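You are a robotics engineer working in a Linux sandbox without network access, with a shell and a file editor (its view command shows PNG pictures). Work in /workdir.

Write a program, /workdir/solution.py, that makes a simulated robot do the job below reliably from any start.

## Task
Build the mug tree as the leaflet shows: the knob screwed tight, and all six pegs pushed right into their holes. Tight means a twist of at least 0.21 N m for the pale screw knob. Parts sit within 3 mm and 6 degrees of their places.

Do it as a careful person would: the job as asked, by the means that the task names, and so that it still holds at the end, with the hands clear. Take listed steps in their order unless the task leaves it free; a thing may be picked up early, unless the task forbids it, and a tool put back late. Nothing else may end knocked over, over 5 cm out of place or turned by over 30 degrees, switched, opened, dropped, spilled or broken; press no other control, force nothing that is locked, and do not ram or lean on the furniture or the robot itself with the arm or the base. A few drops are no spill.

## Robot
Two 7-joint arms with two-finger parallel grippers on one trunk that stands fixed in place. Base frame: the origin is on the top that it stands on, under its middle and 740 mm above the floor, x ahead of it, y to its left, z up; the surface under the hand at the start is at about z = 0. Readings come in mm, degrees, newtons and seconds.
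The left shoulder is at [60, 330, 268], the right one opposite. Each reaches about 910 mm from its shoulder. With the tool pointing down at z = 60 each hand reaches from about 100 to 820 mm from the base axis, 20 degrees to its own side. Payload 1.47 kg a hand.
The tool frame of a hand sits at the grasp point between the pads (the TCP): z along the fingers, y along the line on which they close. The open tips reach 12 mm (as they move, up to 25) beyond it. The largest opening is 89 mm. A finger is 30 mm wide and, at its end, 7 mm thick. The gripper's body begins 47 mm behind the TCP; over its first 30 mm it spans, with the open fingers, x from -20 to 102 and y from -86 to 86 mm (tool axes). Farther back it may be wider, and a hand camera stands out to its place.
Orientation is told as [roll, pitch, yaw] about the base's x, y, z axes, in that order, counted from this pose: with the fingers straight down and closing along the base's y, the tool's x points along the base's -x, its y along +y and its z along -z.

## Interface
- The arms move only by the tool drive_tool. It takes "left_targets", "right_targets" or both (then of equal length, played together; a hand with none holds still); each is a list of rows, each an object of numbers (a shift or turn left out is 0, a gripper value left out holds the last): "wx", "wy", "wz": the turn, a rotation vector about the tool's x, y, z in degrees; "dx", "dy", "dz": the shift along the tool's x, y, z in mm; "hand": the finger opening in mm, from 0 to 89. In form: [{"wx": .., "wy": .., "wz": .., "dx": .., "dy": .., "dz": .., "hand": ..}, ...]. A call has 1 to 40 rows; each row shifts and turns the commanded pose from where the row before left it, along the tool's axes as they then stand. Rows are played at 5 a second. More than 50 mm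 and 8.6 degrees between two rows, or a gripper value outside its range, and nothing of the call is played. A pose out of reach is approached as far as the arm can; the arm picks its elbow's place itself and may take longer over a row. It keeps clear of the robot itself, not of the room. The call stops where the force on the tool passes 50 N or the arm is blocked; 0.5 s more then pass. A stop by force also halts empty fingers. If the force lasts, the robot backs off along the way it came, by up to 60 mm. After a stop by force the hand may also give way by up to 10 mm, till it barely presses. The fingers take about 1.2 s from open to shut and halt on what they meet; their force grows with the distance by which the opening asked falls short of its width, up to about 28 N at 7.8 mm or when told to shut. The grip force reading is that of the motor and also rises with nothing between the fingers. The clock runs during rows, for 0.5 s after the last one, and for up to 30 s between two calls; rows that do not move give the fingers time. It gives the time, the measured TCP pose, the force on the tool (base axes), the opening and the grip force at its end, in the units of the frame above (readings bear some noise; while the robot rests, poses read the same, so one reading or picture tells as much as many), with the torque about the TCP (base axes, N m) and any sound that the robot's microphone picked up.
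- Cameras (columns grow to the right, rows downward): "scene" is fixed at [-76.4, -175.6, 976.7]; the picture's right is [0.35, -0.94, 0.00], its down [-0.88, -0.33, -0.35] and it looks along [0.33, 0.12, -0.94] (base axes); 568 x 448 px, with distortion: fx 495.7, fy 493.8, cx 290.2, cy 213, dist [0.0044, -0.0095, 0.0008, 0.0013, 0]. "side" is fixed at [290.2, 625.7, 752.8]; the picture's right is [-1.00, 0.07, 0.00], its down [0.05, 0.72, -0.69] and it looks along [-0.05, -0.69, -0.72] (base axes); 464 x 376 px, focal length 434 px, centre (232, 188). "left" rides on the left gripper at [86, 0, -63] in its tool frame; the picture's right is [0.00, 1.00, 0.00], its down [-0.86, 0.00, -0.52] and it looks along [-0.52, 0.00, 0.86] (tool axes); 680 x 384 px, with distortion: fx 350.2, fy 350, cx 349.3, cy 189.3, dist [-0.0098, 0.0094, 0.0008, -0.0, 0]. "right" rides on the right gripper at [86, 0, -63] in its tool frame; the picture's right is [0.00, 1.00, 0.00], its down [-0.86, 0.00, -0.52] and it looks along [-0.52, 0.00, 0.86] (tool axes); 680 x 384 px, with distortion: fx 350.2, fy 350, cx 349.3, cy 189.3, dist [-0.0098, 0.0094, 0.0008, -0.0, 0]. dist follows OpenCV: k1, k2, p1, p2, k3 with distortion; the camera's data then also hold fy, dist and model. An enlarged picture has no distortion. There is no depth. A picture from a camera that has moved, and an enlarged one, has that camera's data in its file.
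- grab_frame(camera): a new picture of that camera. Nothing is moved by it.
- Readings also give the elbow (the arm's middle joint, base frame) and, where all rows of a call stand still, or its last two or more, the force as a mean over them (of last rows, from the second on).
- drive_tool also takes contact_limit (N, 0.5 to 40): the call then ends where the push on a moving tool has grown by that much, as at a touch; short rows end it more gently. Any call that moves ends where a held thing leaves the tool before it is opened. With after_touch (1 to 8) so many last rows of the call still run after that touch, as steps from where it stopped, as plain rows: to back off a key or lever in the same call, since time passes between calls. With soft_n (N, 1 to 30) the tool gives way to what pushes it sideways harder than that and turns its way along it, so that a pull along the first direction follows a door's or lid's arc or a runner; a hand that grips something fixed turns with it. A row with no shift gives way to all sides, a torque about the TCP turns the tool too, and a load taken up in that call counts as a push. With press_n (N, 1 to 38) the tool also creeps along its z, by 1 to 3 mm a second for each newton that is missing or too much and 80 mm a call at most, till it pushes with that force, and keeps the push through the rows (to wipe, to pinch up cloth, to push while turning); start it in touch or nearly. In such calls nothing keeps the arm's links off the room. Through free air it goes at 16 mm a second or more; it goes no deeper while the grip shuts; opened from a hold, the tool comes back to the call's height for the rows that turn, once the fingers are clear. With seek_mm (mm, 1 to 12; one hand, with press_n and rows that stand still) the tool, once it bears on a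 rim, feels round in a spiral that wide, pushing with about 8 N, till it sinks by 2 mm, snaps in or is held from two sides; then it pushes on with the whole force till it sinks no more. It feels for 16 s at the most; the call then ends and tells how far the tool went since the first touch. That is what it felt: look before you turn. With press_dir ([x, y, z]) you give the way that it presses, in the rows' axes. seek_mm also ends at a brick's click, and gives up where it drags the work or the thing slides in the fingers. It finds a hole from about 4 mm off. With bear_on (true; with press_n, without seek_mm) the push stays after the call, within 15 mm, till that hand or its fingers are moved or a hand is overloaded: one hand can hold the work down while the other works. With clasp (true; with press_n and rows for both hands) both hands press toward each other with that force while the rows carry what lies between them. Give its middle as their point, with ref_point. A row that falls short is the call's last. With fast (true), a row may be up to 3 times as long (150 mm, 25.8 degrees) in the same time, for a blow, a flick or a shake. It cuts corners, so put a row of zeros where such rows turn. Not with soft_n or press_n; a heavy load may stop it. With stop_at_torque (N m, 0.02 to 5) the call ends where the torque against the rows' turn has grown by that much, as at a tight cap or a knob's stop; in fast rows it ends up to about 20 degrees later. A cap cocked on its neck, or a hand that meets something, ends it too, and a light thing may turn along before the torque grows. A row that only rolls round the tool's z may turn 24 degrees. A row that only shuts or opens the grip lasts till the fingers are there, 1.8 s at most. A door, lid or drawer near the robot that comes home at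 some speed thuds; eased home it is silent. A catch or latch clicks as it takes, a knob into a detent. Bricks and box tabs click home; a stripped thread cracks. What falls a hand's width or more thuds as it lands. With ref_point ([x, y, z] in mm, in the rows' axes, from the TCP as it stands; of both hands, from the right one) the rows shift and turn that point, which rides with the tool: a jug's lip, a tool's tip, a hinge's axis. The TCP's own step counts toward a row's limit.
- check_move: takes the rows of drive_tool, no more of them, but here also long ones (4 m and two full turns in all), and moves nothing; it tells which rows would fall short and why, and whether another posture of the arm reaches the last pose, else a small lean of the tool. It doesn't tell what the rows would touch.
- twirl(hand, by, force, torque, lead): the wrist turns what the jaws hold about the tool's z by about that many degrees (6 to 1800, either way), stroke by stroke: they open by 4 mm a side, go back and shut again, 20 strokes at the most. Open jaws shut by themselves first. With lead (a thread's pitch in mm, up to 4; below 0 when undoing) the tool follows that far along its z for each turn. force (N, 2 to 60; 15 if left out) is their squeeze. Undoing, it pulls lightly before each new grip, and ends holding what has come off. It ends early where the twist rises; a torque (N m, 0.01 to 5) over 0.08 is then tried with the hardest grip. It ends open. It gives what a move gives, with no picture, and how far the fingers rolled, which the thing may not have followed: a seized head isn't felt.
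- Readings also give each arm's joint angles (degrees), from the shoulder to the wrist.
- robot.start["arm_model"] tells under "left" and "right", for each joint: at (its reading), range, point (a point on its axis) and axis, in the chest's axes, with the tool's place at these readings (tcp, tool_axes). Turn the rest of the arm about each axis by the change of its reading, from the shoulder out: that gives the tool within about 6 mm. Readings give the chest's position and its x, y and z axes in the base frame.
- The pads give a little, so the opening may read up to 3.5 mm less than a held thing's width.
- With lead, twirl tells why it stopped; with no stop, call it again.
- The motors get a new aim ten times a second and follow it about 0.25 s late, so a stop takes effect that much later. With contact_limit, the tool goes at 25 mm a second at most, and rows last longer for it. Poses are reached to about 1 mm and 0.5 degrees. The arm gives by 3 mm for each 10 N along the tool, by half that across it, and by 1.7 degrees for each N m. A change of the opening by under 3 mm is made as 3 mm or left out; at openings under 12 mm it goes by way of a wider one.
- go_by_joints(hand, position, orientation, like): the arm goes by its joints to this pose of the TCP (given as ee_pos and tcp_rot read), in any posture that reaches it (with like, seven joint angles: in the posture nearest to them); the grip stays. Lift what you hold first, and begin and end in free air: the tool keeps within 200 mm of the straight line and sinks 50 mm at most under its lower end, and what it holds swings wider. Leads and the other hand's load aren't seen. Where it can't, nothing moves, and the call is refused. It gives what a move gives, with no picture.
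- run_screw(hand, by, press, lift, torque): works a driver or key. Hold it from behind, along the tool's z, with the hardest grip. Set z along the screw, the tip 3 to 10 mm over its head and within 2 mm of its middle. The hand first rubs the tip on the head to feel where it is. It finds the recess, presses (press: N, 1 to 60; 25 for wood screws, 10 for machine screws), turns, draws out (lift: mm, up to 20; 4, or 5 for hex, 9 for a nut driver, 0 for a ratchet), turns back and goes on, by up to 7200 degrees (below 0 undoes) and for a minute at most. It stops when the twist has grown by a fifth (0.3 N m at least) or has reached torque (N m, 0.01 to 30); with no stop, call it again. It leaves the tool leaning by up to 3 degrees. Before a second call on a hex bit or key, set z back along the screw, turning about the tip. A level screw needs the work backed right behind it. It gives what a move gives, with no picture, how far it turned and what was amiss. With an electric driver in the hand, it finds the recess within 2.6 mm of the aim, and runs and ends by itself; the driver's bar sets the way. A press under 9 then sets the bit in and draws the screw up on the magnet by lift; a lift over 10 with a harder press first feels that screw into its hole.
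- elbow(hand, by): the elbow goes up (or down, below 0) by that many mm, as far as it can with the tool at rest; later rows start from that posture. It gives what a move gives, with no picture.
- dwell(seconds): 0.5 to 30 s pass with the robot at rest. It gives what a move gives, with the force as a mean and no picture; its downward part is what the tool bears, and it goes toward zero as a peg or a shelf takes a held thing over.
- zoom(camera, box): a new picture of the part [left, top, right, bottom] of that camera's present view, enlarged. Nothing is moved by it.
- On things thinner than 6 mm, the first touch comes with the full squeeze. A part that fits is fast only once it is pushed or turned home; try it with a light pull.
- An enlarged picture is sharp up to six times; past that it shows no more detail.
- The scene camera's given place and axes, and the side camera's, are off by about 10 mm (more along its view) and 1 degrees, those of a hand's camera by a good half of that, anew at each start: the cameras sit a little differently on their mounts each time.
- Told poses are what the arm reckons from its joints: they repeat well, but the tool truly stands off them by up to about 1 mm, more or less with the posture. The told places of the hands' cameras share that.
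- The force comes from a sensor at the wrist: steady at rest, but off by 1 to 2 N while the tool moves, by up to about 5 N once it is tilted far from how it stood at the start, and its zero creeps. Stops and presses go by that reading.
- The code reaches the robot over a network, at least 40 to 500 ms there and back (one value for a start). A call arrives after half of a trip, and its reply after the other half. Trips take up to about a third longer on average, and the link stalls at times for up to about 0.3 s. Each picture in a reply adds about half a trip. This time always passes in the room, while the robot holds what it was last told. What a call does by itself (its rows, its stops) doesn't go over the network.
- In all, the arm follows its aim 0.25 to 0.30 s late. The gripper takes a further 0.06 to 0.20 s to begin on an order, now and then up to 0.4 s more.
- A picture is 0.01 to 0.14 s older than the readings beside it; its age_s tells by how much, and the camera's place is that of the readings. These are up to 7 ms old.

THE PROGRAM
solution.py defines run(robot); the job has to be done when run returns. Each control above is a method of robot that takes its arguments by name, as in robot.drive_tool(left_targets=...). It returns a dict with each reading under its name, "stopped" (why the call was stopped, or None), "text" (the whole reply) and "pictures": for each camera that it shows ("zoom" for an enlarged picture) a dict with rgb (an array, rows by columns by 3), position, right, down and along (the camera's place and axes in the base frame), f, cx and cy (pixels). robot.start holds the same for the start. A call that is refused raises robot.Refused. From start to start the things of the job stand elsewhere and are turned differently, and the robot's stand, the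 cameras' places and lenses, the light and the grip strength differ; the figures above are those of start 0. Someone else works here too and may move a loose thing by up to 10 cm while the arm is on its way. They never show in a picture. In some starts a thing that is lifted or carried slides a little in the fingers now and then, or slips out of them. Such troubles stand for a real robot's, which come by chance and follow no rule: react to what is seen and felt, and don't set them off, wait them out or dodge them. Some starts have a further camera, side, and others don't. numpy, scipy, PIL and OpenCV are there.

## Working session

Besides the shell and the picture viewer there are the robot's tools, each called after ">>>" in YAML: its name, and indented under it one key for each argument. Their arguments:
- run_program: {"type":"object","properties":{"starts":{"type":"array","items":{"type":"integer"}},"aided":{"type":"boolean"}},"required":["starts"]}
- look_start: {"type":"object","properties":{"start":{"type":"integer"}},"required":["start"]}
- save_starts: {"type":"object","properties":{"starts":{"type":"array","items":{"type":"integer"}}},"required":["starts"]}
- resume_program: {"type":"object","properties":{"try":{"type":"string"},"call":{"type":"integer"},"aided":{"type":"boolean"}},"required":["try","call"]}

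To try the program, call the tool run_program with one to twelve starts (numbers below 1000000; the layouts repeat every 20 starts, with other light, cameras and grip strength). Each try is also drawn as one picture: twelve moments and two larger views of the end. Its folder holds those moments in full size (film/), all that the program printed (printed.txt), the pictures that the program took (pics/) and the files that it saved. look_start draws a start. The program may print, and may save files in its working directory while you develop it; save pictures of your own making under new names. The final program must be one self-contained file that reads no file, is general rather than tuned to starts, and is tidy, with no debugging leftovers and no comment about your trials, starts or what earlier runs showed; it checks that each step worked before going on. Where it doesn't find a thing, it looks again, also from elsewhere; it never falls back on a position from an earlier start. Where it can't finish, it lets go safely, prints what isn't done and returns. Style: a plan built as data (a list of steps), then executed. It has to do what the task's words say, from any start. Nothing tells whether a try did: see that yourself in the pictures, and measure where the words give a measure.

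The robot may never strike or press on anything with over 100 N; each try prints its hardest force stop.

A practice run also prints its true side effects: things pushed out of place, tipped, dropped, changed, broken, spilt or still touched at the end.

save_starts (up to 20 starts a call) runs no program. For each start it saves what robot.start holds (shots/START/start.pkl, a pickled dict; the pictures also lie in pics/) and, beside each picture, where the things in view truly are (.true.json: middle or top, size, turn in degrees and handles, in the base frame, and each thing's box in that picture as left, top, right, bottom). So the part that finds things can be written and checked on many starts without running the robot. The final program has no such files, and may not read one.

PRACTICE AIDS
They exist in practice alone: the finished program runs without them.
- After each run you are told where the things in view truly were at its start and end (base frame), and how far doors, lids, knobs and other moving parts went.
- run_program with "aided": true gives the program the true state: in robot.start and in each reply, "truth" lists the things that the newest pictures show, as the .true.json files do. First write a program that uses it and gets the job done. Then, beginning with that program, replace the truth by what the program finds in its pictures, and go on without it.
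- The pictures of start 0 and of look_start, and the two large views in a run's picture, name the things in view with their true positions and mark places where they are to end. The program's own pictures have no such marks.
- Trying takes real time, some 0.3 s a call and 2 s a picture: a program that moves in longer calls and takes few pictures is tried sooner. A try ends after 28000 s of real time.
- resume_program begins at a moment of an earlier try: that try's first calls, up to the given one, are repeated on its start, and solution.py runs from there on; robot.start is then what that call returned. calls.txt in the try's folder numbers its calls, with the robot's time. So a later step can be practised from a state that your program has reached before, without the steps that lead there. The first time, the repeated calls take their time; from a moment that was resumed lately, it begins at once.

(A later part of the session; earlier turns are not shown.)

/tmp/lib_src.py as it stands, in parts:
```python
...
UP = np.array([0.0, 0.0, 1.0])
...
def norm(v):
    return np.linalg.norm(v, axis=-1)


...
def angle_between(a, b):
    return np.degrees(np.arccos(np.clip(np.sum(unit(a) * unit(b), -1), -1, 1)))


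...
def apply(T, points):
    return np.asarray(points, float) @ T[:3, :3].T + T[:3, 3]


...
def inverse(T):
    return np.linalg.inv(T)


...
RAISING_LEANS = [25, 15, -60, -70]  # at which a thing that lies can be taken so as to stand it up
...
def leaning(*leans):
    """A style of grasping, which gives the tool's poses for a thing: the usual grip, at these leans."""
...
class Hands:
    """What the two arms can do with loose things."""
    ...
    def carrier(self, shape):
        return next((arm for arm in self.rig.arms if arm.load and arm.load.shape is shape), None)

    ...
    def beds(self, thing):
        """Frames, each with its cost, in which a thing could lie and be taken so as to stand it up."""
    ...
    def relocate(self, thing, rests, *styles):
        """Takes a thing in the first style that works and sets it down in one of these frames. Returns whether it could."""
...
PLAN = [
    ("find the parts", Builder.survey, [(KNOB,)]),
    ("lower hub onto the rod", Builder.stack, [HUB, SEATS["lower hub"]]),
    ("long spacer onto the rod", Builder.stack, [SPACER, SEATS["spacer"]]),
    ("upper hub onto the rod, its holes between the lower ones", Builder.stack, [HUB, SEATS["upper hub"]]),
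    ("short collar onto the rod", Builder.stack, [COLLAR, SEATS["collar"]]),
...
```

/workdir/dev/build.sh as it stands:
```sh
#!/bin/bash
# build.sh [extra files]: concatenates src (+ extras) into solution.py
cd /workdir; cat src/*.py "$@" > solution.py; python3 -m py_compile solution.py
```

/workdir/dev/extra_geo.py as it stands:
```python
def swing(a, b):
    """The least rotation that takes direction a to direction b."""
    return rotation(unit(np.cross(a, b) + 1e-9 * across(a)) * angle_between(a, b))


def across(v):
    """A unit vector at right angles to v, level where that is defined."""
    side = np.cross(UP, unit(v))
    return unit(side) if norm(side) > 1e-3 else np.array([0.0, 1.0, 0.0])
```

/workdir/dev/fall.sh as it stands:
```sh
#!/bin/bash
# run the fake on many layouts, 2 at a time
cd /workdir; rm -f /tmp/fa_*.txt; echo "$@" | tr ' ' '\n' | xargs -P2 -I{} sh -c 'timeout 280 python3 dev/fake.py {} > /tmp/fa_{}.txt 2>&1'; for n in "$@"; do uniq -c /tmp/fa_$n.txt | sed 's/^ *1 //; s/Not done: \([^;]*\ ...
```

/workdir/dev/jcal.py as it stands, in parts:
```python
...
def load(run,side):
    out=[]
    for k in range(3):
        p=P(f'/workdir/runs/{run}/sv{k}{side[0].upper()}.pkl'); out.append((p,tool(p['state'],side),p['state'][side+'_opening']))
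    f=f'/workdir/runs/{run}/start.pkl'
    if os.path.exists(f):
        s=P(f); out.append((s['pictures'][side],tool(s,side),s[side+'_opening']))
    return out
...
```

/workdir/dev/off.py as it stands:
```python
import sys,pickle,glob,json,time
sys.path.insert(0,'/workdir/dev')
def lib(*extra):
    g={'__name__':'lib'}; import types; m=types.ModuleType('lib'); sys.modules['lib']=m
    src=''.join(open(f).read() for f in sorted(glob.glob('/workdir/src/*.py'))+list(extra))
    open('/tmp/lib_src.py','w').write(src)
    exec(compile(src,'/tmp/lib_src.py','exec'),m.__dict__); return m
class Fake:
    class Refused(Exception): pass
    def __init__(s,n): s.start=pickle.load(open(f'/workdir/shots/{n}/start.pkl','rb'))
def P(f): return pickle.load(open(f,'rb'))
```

```bash
cd /workdir && cat dev/t51.py; sed -n 1,200p dev/fake.py | cut -c1-220
```

```text
# coverage of the rescue of dropped parts (planner only): t51.py first last
import sys,os; sys.path.insert(0,'/workdir/dev')
from fake import *
def setup(n):
    s=Sim(n); L.find_wall=lambda v:s.wall; b=Builder(s); B=b.bench; B.leaflet,B.wall=s.leaflet,s.wall
    B.foot,B.rod=Thing(FOOT,s.foot.frame.copy()),Thing(ROD,s.foot.frame.copy()); B.sockets=list(s.sockets)
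    B.loose=[Thing(t.shape,t.frame.copy()) for t in s.things if t.shape is not TM]; B.bystanders=[Thing(MALLET,t.frame) for t in s.things if t.shape is TM]
    for a in b.rig.arms: b.park(a)
    return s,b
def touching(s,B,t):
    pts=apply(t.frame,t.shape.rings().reshape(-1,3)); out=[]
    S=np.array(s.sockets); c=S.mean(0); u=unit(min((p-S[0] for p in S[1:]),key=norm)); R=np.c_[u,np.cross(UP,u)]
    half=np.abs((S-c)@R).max(0)+24
    if ((np.abs((pts-c)@R)<half).all(1)&(pts[:,2]<28)).any(): return 'block'
    if ((norm((pts-B.foot.place)[:,:2])<80)&(pts[:,2]<13)).any(): return 'foot'
    for o in B.loose+B.bystanders:
        if o is not t and (norm((pts-o.middle)[:,:2])<(37 if o.shape is MALLET else o.shape.radius)).any(): return o.shape.name
    q=np.c_[pts,np.zeros(len(pts))]+[0,0,20,0]
    if Obstacles([(0,0,54,0,115),(60,330,60,0,200),(60,-330,60,0,200)]).gap(q).min()<0: return 'robot'
    if Obstacles(leaflet=B.leaflet,wall=(UP*0,999)).gap(q-[0,0,15,0]).min()<-4: return 'leaflet'
    if B.wall is not None and (pts@B.wall[0]>B.wall[1]).any(): return 'wall'
res=[]
for k in (map(int,sys.argv[2:]) if sys.argv[1]=='-' else range(int(sys.argv[1]),int(sys.argv[2]))):
    rng=np.random.default_rng(k); s,b=setup(k%20); B=b.bench; shape=[HUB,SPACER,HUB,COLLAR,HUB,SPACER,KNOB][k%7]
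    t=[x for x in B.loose if x.shape is shape][0]; p0=t.middle*[1,1,0]
    while True:
        p=p0+(B.foot.place-p0)*rng.uniform(0,.9)+heading(rng.uniform(0,360))*rng.uniform(0,50); way=rng.uniform(0,360); yaw=way+90+180*rng.integers(2)+rng.normal(0,25)
        t.frame=shifted(lying(shape,yaw),p)
        if touching(s,B,t): continue
        what=None
        for step in range(int(rng.exponential(200)/2)):
            t.frame=shifted(t.frame,heading(way)*2); what=touching(s,B,t)
            if what: t.frame=shifted(t.frame,-heading(way)*2); break
        if t.middle[0]>-60 and abs(t.middle[1])<580 and t.middle[0]<700: break
    got=[]
    def take(arm,thing,grasp,*a): got.append((arm.side,angle_between(grasp[:3,2],-UP).round(),angle_between(grasp[:3,1],thing.axis).round())); arm.load=thing.moved(inverse(grasp))
    b.take=take; b.set_down=lambda *a:None; t0=time.process_time()
    ok=b.bring_within_reach(t); res.append(ok)
    print(k,shape.name,t.middle[:2].round(),'axis %.0f'%bearing(t.axis),what,'OK' if ok else 'FAIL',[(a,float(x),float(y)) for a,x,y in got],'%.0fs'%(time.process_time()-t0))
print('rate',np.mean(res))
# crude offline stand-in: python3 dev/fake.py N [N...]   (env DROP=shape:count, MOVE=shape, V=1)
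import sys,os; sys.stdout.reconfigure(line_buffering=True); sys.path.insert(0,'/workdir/dev')
os.environ['OMP_NUM_THREADS']=os.environ['OPENBLAS_NUM_THREADS']='1'
from off import *
if os.environ.get('SPY'): os.makedirs('/tmp/spy%s'%sys.argv[1],exist_ok=True); os.chdir('/tmp/spy%s'%sys.argv[1])
L=lib(*['/workdir/dev/spy.py',*os.environ.get('X','').split()]*bool(os.environ.get('SPY'))); from lib import *
cv2.setNumThreads(1); exec(open('/workdir/dev/extra_geo.py').read())
np.set_printoptions(suppress=True,linewidth=200,precision=1)
COL={'pale':(205,178,118),'red':(135,70,48),'dark':(62,50,42),'steel':(200,205,210),'brown':(110,82,48)}
TABLE=(142,126,104)
TM=Turned('mallet','brown',[(33,0),(37,12),(35,70),(28,88),(13,100),(13,220),(17,230),(10,240)])
EXTRA={4:(645,-390),13:(180,-449),14:(109,-520)}
class Sim:
    class Refused(Exception): pass
    def __init__(s,n):
        s.rng=np.random.default_rng(n); n%=20
        s.start=P(f'/workdir/shots/{n}/start.pkl'); T={}
        for f in glob.glob(f'/workdir/shots/{n}/pics/*.true.json'):
            for t in json.load(open(f))['things']: T[tuple(t['centre'])]=t
        s.things=[]; s.leaflet=upright([495,590,0],2); s.block=None
        for t in T.values():
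            c=np.array([*t['centre'][:2],0.]); nm=t['name']
            if 'leaflet' in nm: s.leaflet=upright(c,t['yaw']+90)@pose([-96.5,0,0])
            elif 'block' in nm: pass
            elif 'foot' in nm: s.foot=Thing(FOOT,upright(c)); s.rod=Thing(ROD,upright(c))
            elif 'mallet' in nm: s.things.append(Thing(TM,upright(c)))
            else:
                sh={'hub':HUB,'spacer':SPACER,'collar':COLLAR,'knob':KNOB,'peg':PEG}[nm.split()[-1]]
                s.things.append(Thing(sh,shifted(lying(sh,t['yaw']+180),c) if t['tilt'] else upright(c+UP*8*(sh is PEG),t['yaw'])))
        if n in EXTRA: s.things.append(Thing(TM,upright([*EXTRA[n],0])))
        s.sockets=[t.place.copy() for t in s.things if t.shape is PEG]
        s.wall=Bench(Rig(s)).wall; s.tree=[s.foot,s.rod]; s.clock=0; s.calls=0; s.pics=0; s.low=(99,''); s.screwed=0; s.j3=0
        s.arm={}
        for side in ('left','right'):
            lk=Linkage(s.start,side); j=np.array(s.start[side+'_joint angles']); T=lk.forward(j[None])[0][0]
            s.arm[side]=dict(lk=lk,j=j,T=T,o=88.8,held=None,fixed=None,F=np.zeros(3),tq=0.)
        s.start.update(s.reply()|{'pictures':s.start['pictures']})
        s.slide=os.environ.get('SLIDE') and os.environ['SLIDE'].split(':'); s.drop=os.environ.get('DROP'); s.mv=os.environ.get('MOVE'); s.carry=0
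    def reply(s,stopped=None,text=''):
        r=dict(stopped=stopped,text=text,clock=s.clock,pictures={}); s.calls+=1
        for k,a in s.arm.items():
            r|={k+'_ee_pos':a['T'][:3,3].round(1),k+'_tcp_rot':Rotation.from_matrix(a['T'][:3,:3]@FINGERS_DOWN).as_euler('xyz',degrees=True).round(1),k+'_contact_force':a['F'],k+'_ft_torque':[0,0,a['tq']],k+'_opening':a[
        return r
    def dwell(s,seconds): s.clock+=seconds; return s.reply()
    def go_by_joints(s,hand,position,orientation,like):
        a=s.arm[hand]; j,sh=a['lk'].follow(np.array(like),a['T'][None,None]); s.clock+=2
        if sh.max()>2: print('   by joints refused',a['j'],like); raise s.Refused()
        dev=norm(a['lk'].forward(np.linspace(a['j'],j[0,0],20))[0][:,:3,3]-a['T'][:3,3]).max()
        if dev>200: print('   by joints strays',dev,a['j'],j[0,0]); raise s.Refused()
        a['j']=j[0,0]; return s.reply()
    def poses(s,a,rows):
        T=a['T']; out=[]
        for r in rows: T=T@pose([r.get(k,0) for k in('dx','dy','dz')],rotation([r.get(k,0) for k in('wx','wy','wz')])); out.append(T)
        return np.array(out)
    def check_move(s,**k):
        (key,rows),=k.items(); a=s.arm[key.split('_')[0]]; _,short=a['lk'].follow(a['j'],resample(a['T'],s.poses(a,rows),30,6)[None])
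        return dict(text='would fall short' if short.max()>8 else 'ok')
    def blocked(s,a,T):
        if a['held']:
            t=a['held'][0]; F=T@a['held'][1]; p=F[:3,3]
            if t.shape is PEG:
                return any(norm(p-m)<30 and (m-p)@ax>22 for m,ax in s.holes())
            if norm((p-s.foot.place)[:2])<20 and p[2]>90:
                if norm((p-s.foot.place)[:2])>2.5: return p[2]<281
                return p[2]<(279.5 if t.shape is KNOB else max([98]+[u.place[2]+u.shape.height for u in s.tree[2:]]))
            return apply(F,t.shape.rings().reshape(-1,3))[:,2].min()<0
        tip=apply(T,[0,0,fingertip_reach(a['o'])]); c=min((apply(T,[x,0,fingertip_reach(a["o"])]) for x in (-15,15)),key=lambda p:p[2])
        if a['o']>55 and norm((c-s.foot.place)[:2])<70 and c[2]<19: return True
        for u in s.tree:
            q=apply(inverse(u.frame),tip)
            if u.shape is PEG and a['o']<5 and norm(q[:2])<6 and q[2]<95: return True
    def holes(s): return [(apply(h.frame,hole(g)[0]),h.frame[:3,:3]@hole(g)[1]) for h in s.tree if h.shape is HUB for g in HOLE_BEARINGS]
    def fingers(s,a,o):
        if o>a['o']+1:
            if a['held']:
                t=a['held'][0]; p=t.place; a['held']=None
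                if t.shape is PEG and any(norm(p-m)<30 for m,_ in s.holes()):
                    for m,ax in s.holes():
                        if norm(p-m)<30: s.err.append(norm(np.cross(p-m,ax))); s.rolls.append(round(float(np.degrees(np.arcsin(min(1,abs(a['T'][2,1])/.766)))))); t.frame=pose(m-22*ax,swing(UP,ax)); s.tree.append(t); s.th
                elif p[2]>90 and norm((p-s.foot.place)[:2])<20:
                    if t.upside_down: print('   UPSIDE DOWN ON ROD',t.shape.name)
                    if t.shape is not KNOB: t.frame=upright(s.foot.place+UP*max([98]+[u.place[2]+u.shape.height for u in s.tree[2:]]),t.yaw)
                    s.tree.append(t); s.things.remove(t)
                elif t.upside_down: t.frame=upright(p*[1,1,0],t.yaw)@turned(rotation([180,0,0]),t.shape.middle)
                elif t.upright and (t.shape is not PEG or p[2]<20): t.frame=upright(p*[1,1,0],t.yaw)
                else: t.frame=shifted(lying(t.shape,bearing(t.axis)),t.middle*[1,1,0])@upright(0,s.rng.uniform(0,360))
            a['fixed']=None; a['o']=min(o,88.8); a['tq']=0
        elif o<a['o']-1 and not a['held'] and not a['fixed']:
            a['o']=o
            for t in s.things+s.tree:
                if t.shape in GRIPS and o<10:
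                    g=GRIPS[t.shape]; q=apply(inverse(a['T'])@t.frame,UP*g.height)
                    if abs(q[0])<15 and abs(q[1])<12 and -10<q[2]<fingertip_reach(g.width):
                        a['o']=g.width
                        if t in s.tree and t.shape is PEG: s.tree.remove(t); s.things.append(t); s.err.pop(); s.rolls.pop()
                        if t in s.tree: a['fixed']=t
                        else: a['held']=(t,pose([0,-q[1],0])@inverse(a['T'])@t.frame); s.carry=0
    err=[]
    def drive_tool(s,contact_limit=None,stop_at_torque=None,press_n=None,press_dir=None,bear_on=None,seek_mm=None,**k):
        (key,rows),=k.items(); side=key.split('_')[0]; a=s.arm[side]; stop=None
        assert 1<=len(rows)<=40
        for r in rows:
            sh,tu=norm(np.array([r.get(k,0) for k in('dx','dy','dz')])),np.array([r.get(k,0) for k in('wx','wy','wz')])
            assert sh<=50 and (norm(tu)<=8.6 or (norm(tu[:2])<1e-3 and abs(tu[2])<=24)),r
        for r,T in zip(rows,s.poses(a,rows)):
            if 'hand' in r: s.clock+=abs(max(r['hand'],a['o']*bool(a['held'] or a['fixed']))-a['o'])/75; s.fingers(a,r['hand'])
            d=norm(T[:3,3]-a['T'][:3,3]); s.clock+=max(.2,d/25 if contact_limit else 0)
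            if contact_limit:
                for q in line(a['T'],T,int(d*3)+1):
                    if s.blocked(a,q): T=q; stop='the force on the tool changed by as much as was asked'; break
            turn=-bearing((T@inverse(a['T']))[:3,0]); f=a['fixed']
            if f and f.shape is KNOB and s.screwed>=2500 and not s.pressed(side):
                dd=(T[:3,3]-a['T'][:3,3])*[1,1,0]
                if norm(dd)>.5 and T[2,3]>a.get('z0',0)+3:
                    for u in s.tree: u.frame=shifted(u.frame,dd)
            if not f: a['z0']=T[2,3]
            if f and f.shape is KNOB:
                if s.screwed<2500 or s.pressed(side):
                    s.screwed+=turn; f.frame=upright(s.foot.place+UP*max(270,279-s.screwed/360*1.25)); a['tq']=np.clip((s.screwed-2500)/60,0,.29)
                    if stop_at_torque and a['tq']>stop_at_torque: stop='the torque grew'
                else:
                    for u in s.tree: u.frame=turned(rotation(-UP*turn*.9),s.foot.place.copy())@u.frame
            elif f: f.frame=turned(rotation(-UP*turn),s.foot.place.copy())@f.frame
            j,short=a['lk'].follow(a['j'],T[None,None]); a['j']=j[0,0]; a['T']=T; s.j3=max(s.j3,abs(a['j'][2]))
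            if short.max()>4: print('   SHORT',side,a['j'],short); a['T']=a['lk'].forward(a['j'][None])[0][0]
            if a['held']:
                t=a['held'][0]; t.frame=T@a['held'][1]; s.carry+=d
                if s.drop and t.shape.name==s.drop and s.carry>150:
                    s.drop=None; a['held']=None; a['o']=0; stop='left the tool'; y=s.rng.uniform(0,360); t.frame=shifted(upright(0,y)@turned(rotation([180,0,0]),t.shape.middle) if os.environ.get('FLIP') else lying(t.shap
                elif s.slide and t.shape.name==s.slide[0] and s.carry>float(s.slide[2]):
                    a['held']=(t,a['held'][1]@pose(-UP*float(s.slide[1]))); t.frame=T@a['held'][1]; s.slide=None; print('   SLID at',t.place)
            s.room(side,a)
            if s.mv:
                for t in s.things:
                    if t.shape.name==s.mv and norm(t.middle-T[:3,3])<170:
                        s.mv=None; d=s.spot(t)-t.middle*[1,1,0]; print('   MOVED by',d)
                        for u in s.things:
                            if u is t or (t.shape is PEG and u.shape is PEG): u.frame=shifted(u.frame,d)
                        if t.shape is PEG: s.sockets=[p+d for p in s.sockets]
                        break
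            if stop: break
        a['F']=np.zeros(3)
        if a['held'] and a['held'][0].shape is KNOB: a['F'][2]=np.clip((279-a['held'][0].place[2])*2.5,-6,6)
        if a['held'] and a['held'][0].shape is PEG and any(norm(a['held'][0].place-m)<30 for m,_ in s.holes()): pass
        s.clock+=.8; return s.reply(stop)
    def spot(s,t):
        while True:
            p=t.middle*[1,1,0]+heading(s.rng.uniform(0,360))*s.rng.uniform(40,float(os.environ.get('FAR',100)))
            if s.obst([u for u in s.things if u is t or t.shape is u.shape is PEG and t.upright and t.place[2]<9],t.shape is not PEG or t.place[2]>9).gap(np.r_[p+UP*70,0][None]*[1,1,0,0]+[0,0,22,0])[0]>(45 if t.shape is 
    def pressed(s,side):
        o=s.arm['left' if side=='right' else 'right']; return o['o']>55 and norm(o['T'][:3,3]-s.foot.place)<100
    def obst(s,skip=(),block=True):
        o=Obstacles(TRUNK+[(*p[:2],30,0,28) for p in s.sockets if block],[],s.leaflet,s.wall)
        for t in s.things+s.tree:
            if t not in skip:
                if t.upright: o.cylinders+=t.cylinders()
                else: o.balls+=list(t.balls())
        return o
    def balls(s,a):
        h=hand_balls(a['o']); return np.r_[np.c_[apply(a['T'],h[:,:3]),h[:,3]],a['lk'].balls(a['j'][None])[0]]
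    def room(s,side,a):
        tip=apply(a['T'],[0,0,15]); skip=[t for t in s.things+s.tree if norm(t.middle-tip)<(62 if t.shape is not FOOT else 90)]+[b['held'][0] for b in s.arm.values() if b['held']]
        o=s.obst(skip); o.balls=o.balls+list(s.balls(s.arm['left' if side=='right' else 'right'])); g=o.gap(s.balls(a))
        if g.min()<s.low[0]: 
            q=s.balls(a)[g.argmin()][None]; parts=dict(cyl=Obstacles(o.cylinders),balls=Obstacles(balls=o.balls),leaf=Obstacles(leaflet=o.leaflet,wall=(UP*0,999)),wall=Obstacles(wall=o.wall),table=Obstacles())
            s.low=(round(float(g.min()),1),f'{side} ball{g.argmin()} {q[0,:3].round()} {min(parts,key=lambda k:parts[k].gap(q)[0]-(k=="table")*.1)} t={s.clock:.0f}')
    def render(s,side,box):
        a=s.arm[side]; lens=s.start['pictures'][side]; H,W=lens['rgb'].shape[:2]; z=W/(box[2]-box[0]) if box else 1; o=box[:2] if box else (0,0)
        pic=dict(rgb=np.zeros((H,W,3),np.uint8),f=lens['f']*z,cx=(lens['cx']-o[0])*z,cy=(lens['cy']-o[1])*z); v=View(pic,a['T']@pose(CAMERA_PLACE,CAMERA_AXES))
        im=np.empty((H,W,3),np.uint8); im[:]=TABLE; items=[]
        def poly(p,c,hull=True):
            if (v.depth(p)>3).all():
                q=np.clip(v.project(p),-9000,9000).astype(np.float32); cv2.fillConvexPoly(im2,np.round((cv2.convexHull(q)*2+.5)*8).astype(np.int32),c,shift=3)
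        im2=cv2.resize(im,None,fx=2,fy=2)
        for p in s.sockets: poly(np.array(list(itertools.product((-26,26),(-26,26),(0,28))))+p*[1,1,0],(135,115,88))
        poly(apply(s.leaflet,LEAFLET_FACE),(205,212,215))
        for t in s.things+s.tree:
            sh=t.shape; prof=sh.profile
            if sh is ROD: prof=np.array([(4,max([98]+[u.place[2]+u.shape.height for u in s.tree[2:] if u.shape is not PEG])),*prof[1:]])
            if sh is ROD and prof[0,1]>279: continue
            lo=20 if sh is PEG and (t.upright and t.place[2]<9) else 24 if sh is PEG and t in s.tree else -1
            if lo>0: prof=np.r_[[[5,lo]],prof[1:]]
            rings=apply(t.frame,Turned('','',prof).rings(48)); items.append((norm(t.middle-v.eye)-(60 if sh is ROD or (sh is PEG and t.place[2]>100 and (v.eye-s.foot.place)@(t.axis*[1,1,0])>0) else 0)+200*(sh is FOOT),t,
        for _,t,rings in sorted(items,key=lambda i:-i[0]):
            for r0,r1 in zip(rings,rings[1:]): poly(np.r_[r0,r1],COL[t.shape.colour] if t not in s.tree or t.shape is PEG else tuple(int(c*(1-.12*(s.tree.index(t)%2))) for c in COL[t.shape.colour]))
            for g in HOLE_BEARINGS if t.shape is HUB else ():
                if unit(apply(inverse(t.frame),v.eye)-hole(g)[0])@heading(g)>.1: poly(apply(t.frame,hole_rim(g,heading(np.arange(0,360,15.)))),(90,70,40))
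            e=apply(inverse(t.frame),v.eye)
            if t.shape.bore and (e[2]>t.shape.height or e[2]<0): poly(apply(t.frame,heading(np.arange(0,360,15.))*4.6+UP*t.shape.height*(e[2]>0)),(50,40,30))
        for b in finger_blocks(a['o'])[:4]: poly(apply(a['T'],b),(35,35,36))
        pic['rgb']=np.clip(cv2.resize(im2,(W,H),interpolation=cv2.INTER_AREA)+s.noise,0,255).astype(np.uint8); s.pics+=1
        if os.environ.get('V'): cv2.imwrite(f'/tmp/fk/{s.pics:03d}.png',pic['rgb'][...,::-1])
        return pic
    noise=np.random.default_rng(0).normal(0,1.5,(384,680,3)).astype(np.float32)
    def grab_frame(s,camera): return s.reply()|{'pictures':{camera:s.render(camera,None)}}
    def zoom(s,camera,box): return s.reply()|{'pictures':{'zoom':s.render(camera,box)}}
L.camera_mount=lambda views:(pose(CAMERA_PLACE,CAMERA_AXES),1.0)
if os.environ.get('WHY'):
    from why import why
    _go=L.Hands.go
```

```bash
cd /workdir && python3 - <<'E'
import pickle
s=pickle.load(open('runs/025_start123/start.pkl','rb')) if __import__('os').path.exists('runs/025_start123/start.pkl') else None
print(s and (s['left_ee_pos'],s['right_ee_pos']))
E
ls runs/025_start123 | grep -v '^v[0-9]' | head -20; grep -n '!!!!!' runs/025_start123/log.txt | head -20
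cat > dev/sab3.py <<'E'


# ======== dev saboteur: lays each part down and has it moved by a cramped grasp; ends before the knob is tightened
_fetch = Hands.fetch; _done = []; _rng = [None]
def _some(style, share):
    def grasps(thing):
        g = style(thing); return [x for x in g if _rng[0].random() < share]
    return grasps
def sab_fetch(self, shape, arms, onward):
    p = np.array(self.rig.robot.start['left_ee_pos']); key = (shape.name, len(self.bench.stack))
    if _rng[0] is None: _rng[0] = np.random.default_rng(int(abs(p).sum() * 10))
    if norm(p - NATURAL) > 1 and key not in _done and not self.carrier(shape):
        _done.append(key)
        thing = min((t for t in self.bench.loose if t.shape is shape), key=lambda t: norm(t.place - self.bench.foot.place))
        if thing.upright:
            LOG('SABOTAGE lay', shape.name, self.relocate(thing, self.beds(thing), leaning(*RAISING_LEANS)))
            thing = self.bench.loose[-1]
        style = by_ends if key in (('hub', 0), ('collar', 3)) or key != ('hub', 2) and _rng[0].random() < 0.6 else askew
        if not thing.upright:
            LOG('SABOTAGE', style.__name__, shape.name)
            LOG('SABOTAGE done', self.relocate(thing, self.beds(thing), _some(style, 0.15), _some(style, 0.4), style))
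    return _fetch(self, shape, arms, onward)
Hands.fetch = sab_fetch
_take = Hands.take
def sab_take(self, arm, thing, grasp):
    LOG('TAKE', thing.shape.name, 'lean %.0f' % angle_between(grasp[:3, 2], -UP), 'y/axis %.0f' % angle_between(grasp[:3, 1], thing.axis), 'y rise %.0f' % (90 - angle_between(grasp[:3, 1], UP)), apply(inverse(grasp), thing.middle))
    return _take(self, arm, thing, grasp)
Hands.take = sab_take
PLAN[6:-1] = []
E
```

```text
([452.4, 97.6, 270.8], [389.4, -249.2, 306.8])
calls.txt
film
film.png
fits.pkl
log.txt
pics
printed.txt
solution.py
start.pkl
110: 152.5 !!!!! Slipped the hub slipped out of the fingers
131: 202.1 !!!!! Misjudged the hub rests otherwise than it seemed
133: 210.6 !!!!! NoWay the hub is out of reach
134: 210.6 !!!!! NoWay the hub is out of reach
153: 268.5 !!!!! Misjudged the hub rests otherwise than it seemed
155: 277.1 !!!!! NoWay the hub is out of reach
174: 328.1 !!!!! Misjudged the hub rests otherwise than it seemed
176: 336.7 !!!!! NoWay the hub is out of reach
195: 388.8 !!!!! Misjudged the hub rests otherwise than it seemed
197: 397.3 !!!!! NoWay the hub is out of reach
215: 436.3 !!!!! NoWay the hub is out of reach
233: 473.6 !!!!! NoWay the hub is out of reach
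```

```bash
cd /workdir && sed -i 's/^_fetch = Hands.fetch; _done/NATURAL = np.array([452.4, 97.6, 270.8]); _fetch = Hands.fetch; _done/' dev/sab3.py && time SPY=1 X=/workdir/dev/sab3.py dev/fall.sh 2 5; grep -h "SABOT\|TAKE\|!!!" /tmp/spy2/log.txt /tmp/spy5/log.txt | cut -c1-160
```

```text
== layout 2 
lower hub onto the rod: the fingers did not close on the hub
upper hub onto the rod, its holes between the lower ones: the hub's holes lie otherwise than it seemed
short collar onto the rod: the fingers did not close on the collar
knob onto its thread: the fingers did not close on the knob
[30, 140, 263, 366, 498, 636, 646] real 278 cpu 276
   [30, 140, 263, 366, 498, 636, 646] calls 372 pics 87 gap (2.4, 'right ball21 [446. -22.  65.] cyl t=461') j3 50 err 0 rolls [] cpu 278
== layout 5 
lower hub onto the rod: the fingers did not close on the hub
upper hub onto the rod, its holes between the lower ones: the hub's holes lie otherwise than it seemed
short collar onto the rod: the fingers did not close on the collar
[32, 144, 282, 384, 512, 610, 616] real 209 cpu 206
   [32, 144, 282, 384, 512, 610, 616] calls 352 pics 79 gap (3.9, 'left ball0 [ 313. -140.  119.] cyl t=219') j3 121 err 0 rolls [] cpu 209
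  31.5 TAKE hub lean 25 y/axis 90 y rise 0 [  1.3   0.   11.5]
  56.5 SABOTAGE lay hub True
  56.5 SABOTAGE by_ends hub
  60.3 TAKE hub lean 20 y/axis 0 y rise 0 [  0.    0.   16.1]
  71.4 !!!!! Lost the fingers did not close on the hub
 100.3 TAKE hub lean 35 y/axis 90 y rise 0 [ 1.7 -0.  11.2]
 142.8 TAKE spacer lean 60 y/axis 90 y rise 0 [-1.7  0.  12.8]
 169.0 SABOTAGE lay spacer True
 169.0 SABOTAGE askew spacer
 175.2 TAKE spacer lean 0 y/axis 90 y rise 0 [-12.   -0.   18.8]
 198.1 SABOTAGE done True
 201.1 TAKE spacer lean 60 y/axis 90 y rise 0 [  0.9   0.   18.5]
 228.5 TAKE spacer lean 35 y/axis 90 y rise 0 [  1.1   0.   13.4]
 263.1 SABOTAGE askew hub
 266.5 TAKE hub lean 20 y/axis 90 y rise 0 [ 12.    0.   15.8]
 290.1 SABOTAGE done True
 293.5 TAKE hub lean 25 y/axis 90 y rise 0 [-2.7  0.  10.1]
 319.6 TAKE hub lean 35 y/axis 90 y rise 0 [  1.7   0.   11.2]
 326.1 !!!!! Misjudged the hub's holes lie otherwise than it seemed
 330.3 TAKE hub lean 35 y/axis 90 y rise 0 [ 1.7 -0.  11.2]
 372.5 TAKE collar lean 60 y/axis 90 y rise 0 [-9.8  0.  16.8]
 397.0 SABOTAGE lay collar True
 397.0 SABOTAGE by_ends collar
 400.2 TAKE collar lean 0 y/axis 180 y rise 0 [-10.    0.   18.5]
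 410.9 !!!!! Lost the fingers did not close on the collar
 435.7 TAKE collar lean 25 y/axis 90 y rise 0 [-0.   0.  15.8]
 466.1 TAKE collar lean 0 y/axis 90 y rise 0 [  0.    0.   15.8]
 501.6 TAKE knob lean 70 y/axis 90 y rise 0 [-0.9  0.  10.5]
 526.0 SABOTAGE lay knob True
 526.0 SABOTAGE by_ends knob
 529.4 TAKE knob lean 20 y/axis 180 y rise 0 [10.  -0.  16.7]
 540.5 !!!!! Lost the fingers did not close on the knob
 569.7 TAKE knob lean 25 y/axis 90 y rise 0 [-0.9 -0.  15.9]
 598.0 TAKE knob lean 0 y/axis 90 y rise 0 [  0.    0.   11.1]
  33.3 TAKE hub lean 15 y/axis 90 y rise 0 [  0.8   0.   11.7]
  64.9 SABOTAGE lay hub True
  64.9 SABOTAGE by_ends hub
  70.1 TAKE hub lean 20 y/axis 180 y rise 0 [-10.   -0.   30.5]
  80.7 !!!!! Lost the fingers did not close on the hub
 106.7 TAKE hub lean 35 y/axis 90 y rise 0 [  1.7   0.   11.2]
 148.0 TAKE spacer lean 15 y/axis 90 y rise 0 [ 0.5 -0.  13.7]
 173.8 SABOTAGE lay spacer True
 173.8 SABOTAGE askew spacer
 177.4 TAKE spacer lean 0 y/axis 90 y rise 0 [ 12.    0.   18.8]
 202.7 SABOTAGE done True
 211.7 TAKE spacer lean 25 y/axis 90 y rise 0 [-1.8  0.  13.1]
 247.7 TAKE spacer lean 35 y/axis 90 y rise 0 [  1.1   0.   13.4]
 282.3 SABOTAGE askew hub
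 285.3 TAKE hub lean 28 y/axis 90 y rise 20 [-12.    0.   15.8]
 309.3 SABOTAGE done True
 314.1 TAKE hub lean 60 y/axis 90 y rise 0 [  1.5   0.   11.4]
 343.8 TAKE hub lean 35 y/axis 90 y rise 0 [ 1.7 -0.  11.2]
 347.2 !!!!! Misjudged the hub's holes lie otherwise than it seemed
 350.6 TAKE hub lean 35 y/axis 90 y rise 0 [ 1.7 -0.  11.2]
 386.8 TAKE collar lean 60 y/axis 90 y rise 0 [-9.8 -0.  16.8]
 413.1 SABOTAGE lay collar True
 413.1 SABOTAGE by_ends collar
 416.1 TAKE collar lean 20 y/axis 180 y rise 0 [-10.    0.   28.2]
 426.1 !!!!! Lost the fingers did not close on the collar
 450.9 TAKE collar lean 60 y/axis 90 y rise 0 [-0.1  0.  16.8]
 481.1 TAKE collar lean 0 y/axis 90 y rise 0 [  0.    0.   15.8]
 511.6 SABOTAGE askew knob
 514.6 TAKE knob lean 20 y/axis 90 y rise 0 [-12.    0.   19.1]
 537.7 SABOTAGE done True
 540.9 TAKE knob lean 60 y/axis 90 y rise 0 [-2.6 -0.  18. ]
 570.3 TAKE knob lean 0 y/axis 90 y rise 0 [  0.    0.   11.1]
real	4m38.330s
user	8m0.210s
sys	0m2.404s
```

```bash
cd /workdir && dev/build.sh dev/spy.py dev/sab3.py && rm -rf dev/src_026 && cp -r src dev/src_026
```

```text
(no output)
```

>>> run_program:
  starts: [123,121,130,132]
  aided: true

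```text
start 123: the program ran to its end; ended at 344 s after 213 calls; force stops 0; side effects: none; picture: runs/026_start123/film.png
truly, at the start (base frame, mm): mug tree foot middle [314.0, 0.0, 141.0], turned -102.0 degrees; pale peg hub middle [229.0, -208.0, 25.0], turned 150.0 degrees; dark mug peg middle [324.0, -198.0, 56.0], turned 91.0 degrees; dark mug peg middle [325.0, -246.0, 56.0], turned 91.0 degrees; dark mug peg middle [325.0, -294.0, 56.0], turned 91.0 degrees; pale peg hub middle [293.0, 298.0, 25.0], turned -164.0 degrees; dark mug peg middle [372.0, -198.0, 56.0], turned 91.0 degrees; dark mug peg middle [373.0, -246.0, 56.0], turned 91.0 degrees; dark mug peg middle [373.0, -294.0, 56.0], turned 91.0 degrees; long red spacer middle [225.0, 214.0, 26.0], turned -94.0 degrees; short red collar middle [172.0, 82.0, 10.0], turned -119.0 degrees; pale screw knob middle [504.0, -40.0, 24.0], turned 78.0 degrees; mug tree leaflet middle [541.0, 280.0, 133.0], turned -91.0 degrees; peg block middle [349.0, -246.0, 14.0], turned -89.0 degrees; round mallet middle [595.0, -540.0, 120.0], turned 90.0 degrees
truly, at the end (base frame, mm): mug tree foot middle [315.0, 0.0, 141.0], turned -102.0 degrees; pale peg hub middle [315.0, 0.0, 225.0], turned 119.0 degrees; dark mug peg middle [324.0, -198.0, 56.0], turned 91.0 degrees; dark mug peg middle [325.0, -246.0, 56.0], turned 91.0 degrees; dark mug peg middle [325.0, -294.0, 56.0], turned 91.0 degrees; pale peg hub middle [315.0, 0.0, 123.0], turned -60.0 degrees; dark mug peg middle [372.0, -198.0, 56.0], turned 91.0 degrees; dark mug peg middle [373.0, -246.0, 56.0], turned 91.0 degrees; dark mug peg middle [373.0, -294.0, 56.0], turned 91.0 degrees; long red spacer middle [315.0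, 0.0, 174.0], turned 174.0 degrees; short red collar middle [315.0, 0.0, 260.0], turned -98.0 degrees; pale screw knob middle [315.0, 0.0, 300.0], turned -89.0 degrees; mug tree leaflet middle [541.0, 280.0, 133.0], turned -91.0 degrees; peg block middle [349.0, -246.0, 14.0], turned -89.0 degrees
long spacer onto the rod: the spacer slipped out of the fingers
The mug tree is built.
[31, 80, 179, 246, 289, 338, 344] real 842 cpu 36

start 121: the program ran to its end; ended at 819 s after 444 calls; force stops 0; side effects: none; picture: runs/026_start121/film.png
truly, at the start (base frame, mm): mug tree foot middle [354.0, -30.0, 141.0], turned 1.0 degrees; pale peg hub middle [143.0, 4.0, 25.0], turned 130.0 degrees; dark mug peg middle [405.0, -249.0, 56.0], turned 53.0 degrees; dark mug peg middle [376.0, -287.0, 56.0], turned 53.0 degrees; dark mug peg middle [347.0, -325.0, 56.0], turned 53.0 degrees; pale peg hub middle [390.0, 203.0, 25.0], turned -22.0 degrees; dark mug peg middle [443.0, -278.0, 56.0], turned 53.0 degrees; dark mug peg middle [414.0, -316.0, 56.0], turned 53.0 degrees; dark mug peg middle [385.0, -354.0, 56.0], turned 53.0 degrees; long red spacer middle [450.0, 296.0, 26.0], turned -23.0 degrees; short red collar middle [322.0, 92.0, 10.0], turned -135.0 degrees; pale screw knob middle [402.0, -168.0, 24.0], turned 110.0 degrees; mug tree leaflet middle [659.0, 162.0, 133.0], turned -82.0 degrees; peg block middle [395.0, -301.0, 14.0], turned -127.0 degrees
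truly, at the end (base frame, mm): mug tree foot middle [354.0, -30.0, 141.0], turned 2.0 degrees; pale peg hub middle [354.0, -29.0, 225.0], turned -140.0 degrees; dark mug peg middle [405.0, -249.0, 56.0], turned 53.0 degrees; dark mug peg middle [376.0, -287.0, 56.0], turned 53.0 degrees; dark mug peg middle [347.0, -325.0, 56.0], turned 53.0 degrees; pale peg hub middle [354.0, -30.0, 123.0], turned -80.0 degrees; dark mug peg middle [443.0, -278.0, 56.0], turned 53.0 degrees; dark mug peg middle [414.0, -316.0, 56.0], turned 53.0 degrees; dark mug peg middle [385.0, -354.0, 56.0], turned 53.0 degrees; long red spacer middle [354.0, -30.0, 174.0], turned 50.0 degrees; short red collar middle [354.0, -30.0, 260.0], turned 90.0 degrees; pale screw knob middle [354.0, -30.0, 300.0], turned 133.0 degrees; peg block middle [395.0, -301.0, 14.0], turned -127.0 degrees
upper hub onto the rod, its holes between the lower ones: the hub's holes lie otherwise than it seemed
short collar onto the rod: the collar slipped out of the fingers
The mug tree is built.
[28, 156, 316, 440, 631, 814, 819] real 2048 cpu 217

start 130: the program ran to its end; ended at 946 s after 516 calls; force stops 0; side effects: none; picture: runs/026_start130/film.png
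truly, at the start (base frame, mm): mug tree foot middle [355.0, 28.0, 141.0], turned -14.0 degrees; pale peg hub middle [257.0, 364.0, 25.0], turned 30.0 degrees; dark mug peg middle [399.0, -156.0, 56.0], turned 101.0 degrees; dark mug peg middle [408.0, -203.0, 56.0], turned 101.0 degrees; dark mug peg middle [417.0, -250.0, 56.0], turned 101.0 degrees; pale peg hub middle [176.0, 153.0, 25.0], turned -148.0 degrees; dark mug peg middle [446.0, -147.0, 56.0], turned 101.0 degrees; dark mug peg middle [455.0, -194.0, 56.0], turned 101.0 degrees; dark mug peg middle [464.0, -241.0, 56.0], turned 101.0 degrees; long red spacer middle [262.0, 240.0, 26.0], turned -138.0 degrees; short red collar middle [427.0, 260.0, 10.0], turned -15.0 degrees; pale screw knob middle [529.0, 19.0, 16.0], turned -64.0 degrees; peg block middle [432.0, -199.0, 14.0], turned -79.0 degrees; round mallet middle [645.0, -490.0, 120.0], turned 90.0 degrees; mug tree leaflet middle [669.0, 300.0, 133.0], turned -78.0 degrees
truly, at the end (base frame, mm): mug tree foot middle [354.0, 29.0, 141.0], turned -13.0 degrees; pale peg hub middle [354.0, 29.0, 123.0], turned 119.0 degrees; dark mug peg middle [399.0, -156.0, 56.0], turned 101.0 degrees; dark mug peg middle [408.0, -203.0, 56.0], turned 101.0 degrees; dark mug peg middle [417.0, -250.0, 56.0], turned 101.0 degrees; pale peg hub middle [355.0, 29.0, 225.0], turned 59.0 degrees; dark mug peg middle [446.0, -147.0, 56.0], turned 101.0 degrees; dark mug peg middle [455.0, -194.0, 56.0], turned 101.0 degrees; dark mug peg middle [464.0, -241.0, 56.0], turned 101.0 degrees; long red spacer middle [355.0, 29.0, 174.0], turned -5.0 degrees; short red collar middle [354.0, 29.0, 260.0], turned 76.0 degrees; pale screw knob middle [354.0, 29.0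, 300.0], turned 2.0 degrees
long spacer onto the rod: something is in the way to the spacer
long spacer onto the rod: something is in the way to the spacer
long spacer onto the rod: the spacer slipped out of the fingers
upper hub onto the rod, its holes between the lower ones: the hub's holes lie otherwise than it seemed
knob onto its thread: the knob is not where it was
The mug tree is built.
[29, 169, 467, 613, 786, 940, 946] real 2328 cpu 264

start 132: the program ran to its end; ended at 944 s after 414 calls; force stops 0; side effects: none; picture: runs/026_start132/film.png
truly, at the start (base frame, mm): mug tree foot middle [201.0, 0.0, 141.0], turned 114.0 degrees; pale peg hub middle [269.0, 179.0, 25.0], turned 79.0 degrees; dark mug peg middle [335.0, -270.0, 56.0], turned 94.0 degrees; dark mug peg middle [338.0, -318.0, 56.0], turned 94.0 degrees; dark mug peg middle [342.0, -366.0, 56.0], turned 94.0 degrees; pale peg hub middle [418.0, 62.0, 25.0], turned 3.0 degrees; dark mug peg middle [383.0, -267.0, 56.0], turned 94.0 degrees; dark mug peg middle [386.0, -315.0, 56.0], turned 94.0 degrees; dark mug peg middle [390.0, -363.0, 56.0], turned 94.0 degrees; long red spacer middle [194.0, 227.0, 26.0], turned 99.0 degrees; short red collar middle [435.0, -59.0, 10.0], turned -59.0 degrees; pale screw knob middle [359.0, -91.0, 24.0], turned 80.0 degrees; peg block middle [362.0, -316.0, 14.0], turned -86.0 degrees; round mallet middle [645.0, -590.0, 120.0], turned 90.0 degrees; mug tree leaflet middle [649.0, 123.0, 133.0], turned -81.0 degrees
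truly, at the end (base frame, mm): mug tree foot middle [201.0, 0.0, 141.0], turned 114.0 degrees; pale peg hub middle [201.0, 0.0, 225.0], turned 160.0 degrees; dark mug peg middle [335.0, -270.0, 56.0], turned 94.0 degrees; dark mug peg middle [338.0, -318.0, 56.0], turned 94.0 degrees; dark mug peg middle [342.0, -366.0, 56.0], turned 94.0 degrees; pale peg hub middle [201.0, 0.0, 123.0], turned -19.0 degrees; dark mug peg middle [383.0, -267.0, 56.0], turned 94.0 degrees; dark mug peg middle [386.0, -315.0, 56.0], turned 94.0 degrees; dark mug peg middle [390.0, -363.0, 56.0], turned 94.0 degrees; long red spacer middle [201.0, 0.0, 174.0], turned -177.0 degrees; short red collar middle [201.0, 0.0, 260.0], turned -65.0 degrees; pale screw knob middle [201.0, 0.0, 300.0], turned -98.0 degrees; peg block middle [362.0, -316.0, 14.0], turned -86.0 degrees
upper hub onto the rod, its holes between the lower ones: the hub's holes lie otherwise than it seemed
The mug tree is built.
[34, 189, 389, 537, 736, 937, 944] real 2268 cpu 280
```

```bash
cd /workdir; for s in 123 121 130 132; do echo == $s; grep -h "SABOT\|TAKE\|!!!" runs/026_start$s/log.txt | cut -c1-160; done
```

```text
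== 123
  36.9 TAKE hub lean 35 y/axis 90 y rise 0 [  1.7   0.   11.2]
  84.3 TAKE spacer lean 35 y/axis 90 y rise 0 [  1.1   0.   13.4]
 106.0 !!!!! Slipped the spacer slipped out of the fingers
 138.6 TAKE spacer lean 35 y/axis 90 y rise 0 [  1.1   0.   13.4]
 184.3 TAKE hub lean 35 y/axis 90 y rise 0 [  1.7   0.   11.2]
 251.9 TAKE collar lean 0 y/axis 90 y rise 0 [  0.    0.   15.8]
 293.6 TAKE knob lean 0 y/axis 90 y rise 0 [  0.    0.   11.1]
== 121
  39.5 TAKE hub lean 60 y/axis 90 y rise 0 [-2.6  0.  10.3]
  73.5 SABOTAGE lay hub True
  73.5 SABOTAGE by_ends hub
  84.1 TAKE hub lean 0 y/axis 180 y rise 0 [  0.    0.   30.5]
 109.0 SABOTAGE done True
 114.1 TAKE hub lean 35 y/axis 90 y rise 0 [  1.7   0.   11.2]
 168.1 TAKE spacer lean 25 y/axis 90 y rise 0 [  0.8   0.   13.6]
 201.6 SABOTAGE lay spacer True
 201.6 SABOTAGE by_ends spacer
 211.0 TAKE spacer lean 20 y/axis 180 y rise 0 [ 10.    0.   27.5]
 242.9 SABOTAGE done True
 245.9 TAKE spacer lean 60 y/axis 90 y rise 0 [  0.9   0.   18.5]
 280.2 TAKE spacer lean 35 y/axis 90 y rise 0 [  1.1   0.   13.4]
 316.5 SABOTAGE askew hub
 327.3 TAKE hub lean 0 y/axis 90 y rise 0 [12.  -0.  15.8]
 355.2 SABOTAGE done True
 359.3 TAKE hub lean 15 y/axis 90 y rise 0 [-2.9 -0.   9.6]
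 396.9 TAKE hub lean 35 y/axis 90 y rise 0 [  1.7   0.   11.2]
 400.9 !!!!! Misjudged the hub's holes lie otherwise than it seemed
 405.1 TAKE hub lean 35 y/axis 90 y rise 0 [  1.7   0.   11.2]
 450.6 TAKE collar lean 25 y/axis 90 y rise 0 [10.1 -0.  16.8]
 506.6 SABOTAGE lay collar True
 506.6 SABOTAGE by_ends collar
 515.7 TAKE collar lean 0 y/axis 0 y rise 0 [ 10.    0.   28.2]
 538.6 !!!!! Slipped the collar slipped out of the fingers
 562.2 TAKE collar lean 25 y/axis 90 y rise 0 [-0.  -0.  15.8]
 600.3 TAKE collar lean 0 y/axis 90 y rise 0 [  0.    0.   15.8]
 641.5 TAKE knob lean 60 y/axis 90 y rise 0 [-0.9 -0.  10.6]
 685.9 SABOTAGE lay knob True
 685.9 SABOTAGE by_ends knob
 702.1 TAKE knob lean 20 y/axis 180 y rise 0 [-10.    0.   16.7]
 727.0 SABOTAGE done True
 731.3 TAKE knob lean 15 y/axis 90 y rise 0 [-1.   0.  13.6]
 766.5 TAKE knob lean 0 y/axis 90 y rise 0 [  0.    0.   11.1]
== 130
  41.7 TAKE hub lean 60 y/axis 90 y rise 0 [-2.6  0.  10.3]
  88.5 SABOTAGE lay hub True
  88.5 SABOTAGE by_ends hub
  99.0 TAKE hub lean 0 y/axis 0 y rise 0 [-10.    0.   16.1]
 124.8 SABOTAGE done True
 130.6 TAKE hub lean 35 y/axis 90 y rise 0 [  1.7   0.   11.2]
 178.8 TAKE spacer lean 25 y/axis 90 y rise 0 [  0.8   0.   13.6]
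 237.2 SABOTAGE lay spacer True
 237.2 SABOTAGE by_ends spacer
 248.3 TAKE spacer lean 20 y/axis 0 y rise 0 [-0.  -0.  27.5]
 274.6 SABOTAGE done True
 278.1 TAKE spacer lean 60 y/axis 90 y rise 0 [  0.9   0.   18.5]
 290.7 !!!!! Lost something is in the way to the spacer
 323.4 TAKE spacer lean 60 y/axis 90 y rise 0 [ 0.9 -0.  18.5]
 336.0 !!!!! Lost something is in the way to the spacer
 372.2 TAKE spacer lean 25 y/axis 90 y rise 0 [-1.8  0.  13.1]
 397.4 !!!!! Slipped the spacer slipped out of the fingers
 431.2 TAKE spacer lean 35 y/axis 90 y rise 0 [  1.1   0.   13.4]
 467.4 SABOTAGE askew hub
 477.0 TAKE hub lean 0 y/axis 90 y rise 0 [ 12.    0.   15.8]
 505.6 SABOTAGE done True
 510.5 TAKE hub lean 25 y/axis 90 y rise 0 [-2.7  0.  10.1]
 550.7 TAKE hub lean 35 y/axis 90 y rise 0 [  1.7   0.   11.2]
 556.4 !!!!! Misjudged the hub's holes lie otherwise than it seemed
 562.9 TAKE hub lean 35 y/axis 90 y rise 0 [  1.7   0.   11.2]
 622.1 TAKE collar lean 25 y/axis 90 y rise 0 [ 10.1   0.   16.8]
 677.1 SABOTAGE lay collar True
 677.1 SABOTAGE by_ends collar
 690.8 TAKE collar lean 20 y/axis 0 y rise 0 [ 10.    0.   28.2]
 715.4 SABOTAGE done True
 718.4 TAKE collar lean 15 y/axis 90 y rise 0 [  0.    0.   15.8]
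 748.6 TAKE collar lean 0 y/axis 90 y rise 0 [  0.    0.   15.8]
 786.2 SABOTAGE by_ends knob
 796.1 TAKE knob lean 20 y/axis 180 y rise 0 [-10.    0.   16.7]
 824.5 SABOTAGE done True
 829.2 TAKE knob lean 25 y/axis 90 y rise 0 [-0.9  0.  15.9]
 836.2 !!!!! Lost the knob is not where it was
 865.2 TAKE knob lean 25 y/axis 90 y rise 0 [-0.9 -0.  15.9]
 899.2 TAKE knob lean 0 y/axis 90 y rise 0 [  0.    0.   11.1]
== 132
  46.0 TAKE hub lean 25 y/axis 90 y rise 0 [  1.3   0.   11.5]
  97.0 SABOTAGE lay hub True
  97.0 SABOTAGE by_ends hub
 108.9 TAKE hub lean 20 y/axis 180 y rise 0 [-0.   0.  30.5]
 139.7 SABOTAGE done True
 143.6 TAKE hub lean 35 y/axis 90 y rise 0 [  1.7   0.   11.2]
 200.1 TAKE spacer lean 25 y/axis 90 y rise 0 [  0.8   0.   13.6]
 256.3 SABOTAGE lay spacer True
 256.3 SABOTAGE askew spacer
 272.3 TAKE spacer lean 20 y/axis 90 y rise 0 [-12.    0.   18.8]
 303.2 SABOTAGE done True
 308.4 TAKE spacer lean 25 y/axis 90 y rise 0 [-1.8  0.  13.1]
 345.2 TAKE spacer lean 35 y/axis 90 y rise 0 [  1.1   0.   13.4]
 388.8 SABOTAGE askew hub
 400.4 TAKE hub lean 20 y/axis 90 y rise 20 [ 0.  -0.  15.8]
 432.7 SABOTAGE done True
 437.4 TAKE hub lean 25 y/axis 90 y rise 0 [-2.7  0.  10.1]
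 481.7 TAKE hub lean 35 y/axis 90 y rise 0 [  1.7   0.   11.2]
 486.9 !!!!! Misjudged the hub's holes lie otherwise than it seemed
 493.1 TAKE hub lean 35 y/axis 90 y rise 0 [  1.7   0.   11.2]
 550.3 TAKE collar lean 25 y/axis 90 y rise 0 [ 10.1   0.   16.8]
 611.5 SABOTAGE lay collar True
 611.5 SABOTAGE by_ends collar
 621.5 TAKE collar lean 20 y/axis 180 y rise 0 [-10.   -0.   28.2]
 652.4 SABOTAGE done True
 656.6 TAKE collar lean 15 y/axis 90 y rise 0 [-0.   0.  15.8]
 697.4 TAKE collar lean 0 y/axis 90 y rise 0 [-0.  -0.  15.8]
 746.1 TAKE knob lean 15 y/axis 90 y rise 0 [  0.3   0.   11.1]
 806.5 SABOTAGE lay knob True
 806.5 SABOTAGE by_ends knob
 816.1 TAKE knob lean 0 y/axis 180 y rise 0 [10.  -0.  16.4]
 848.2 SABOTAGE done True
 853.3 TAKE knob lean 60 y/axis 90 y rise 0 [-2.6 -0.  18. ]
 890.2 TAKE knob lean 0 y/axis 90 y rise 0 [ 0.  -0.  11.1]
```

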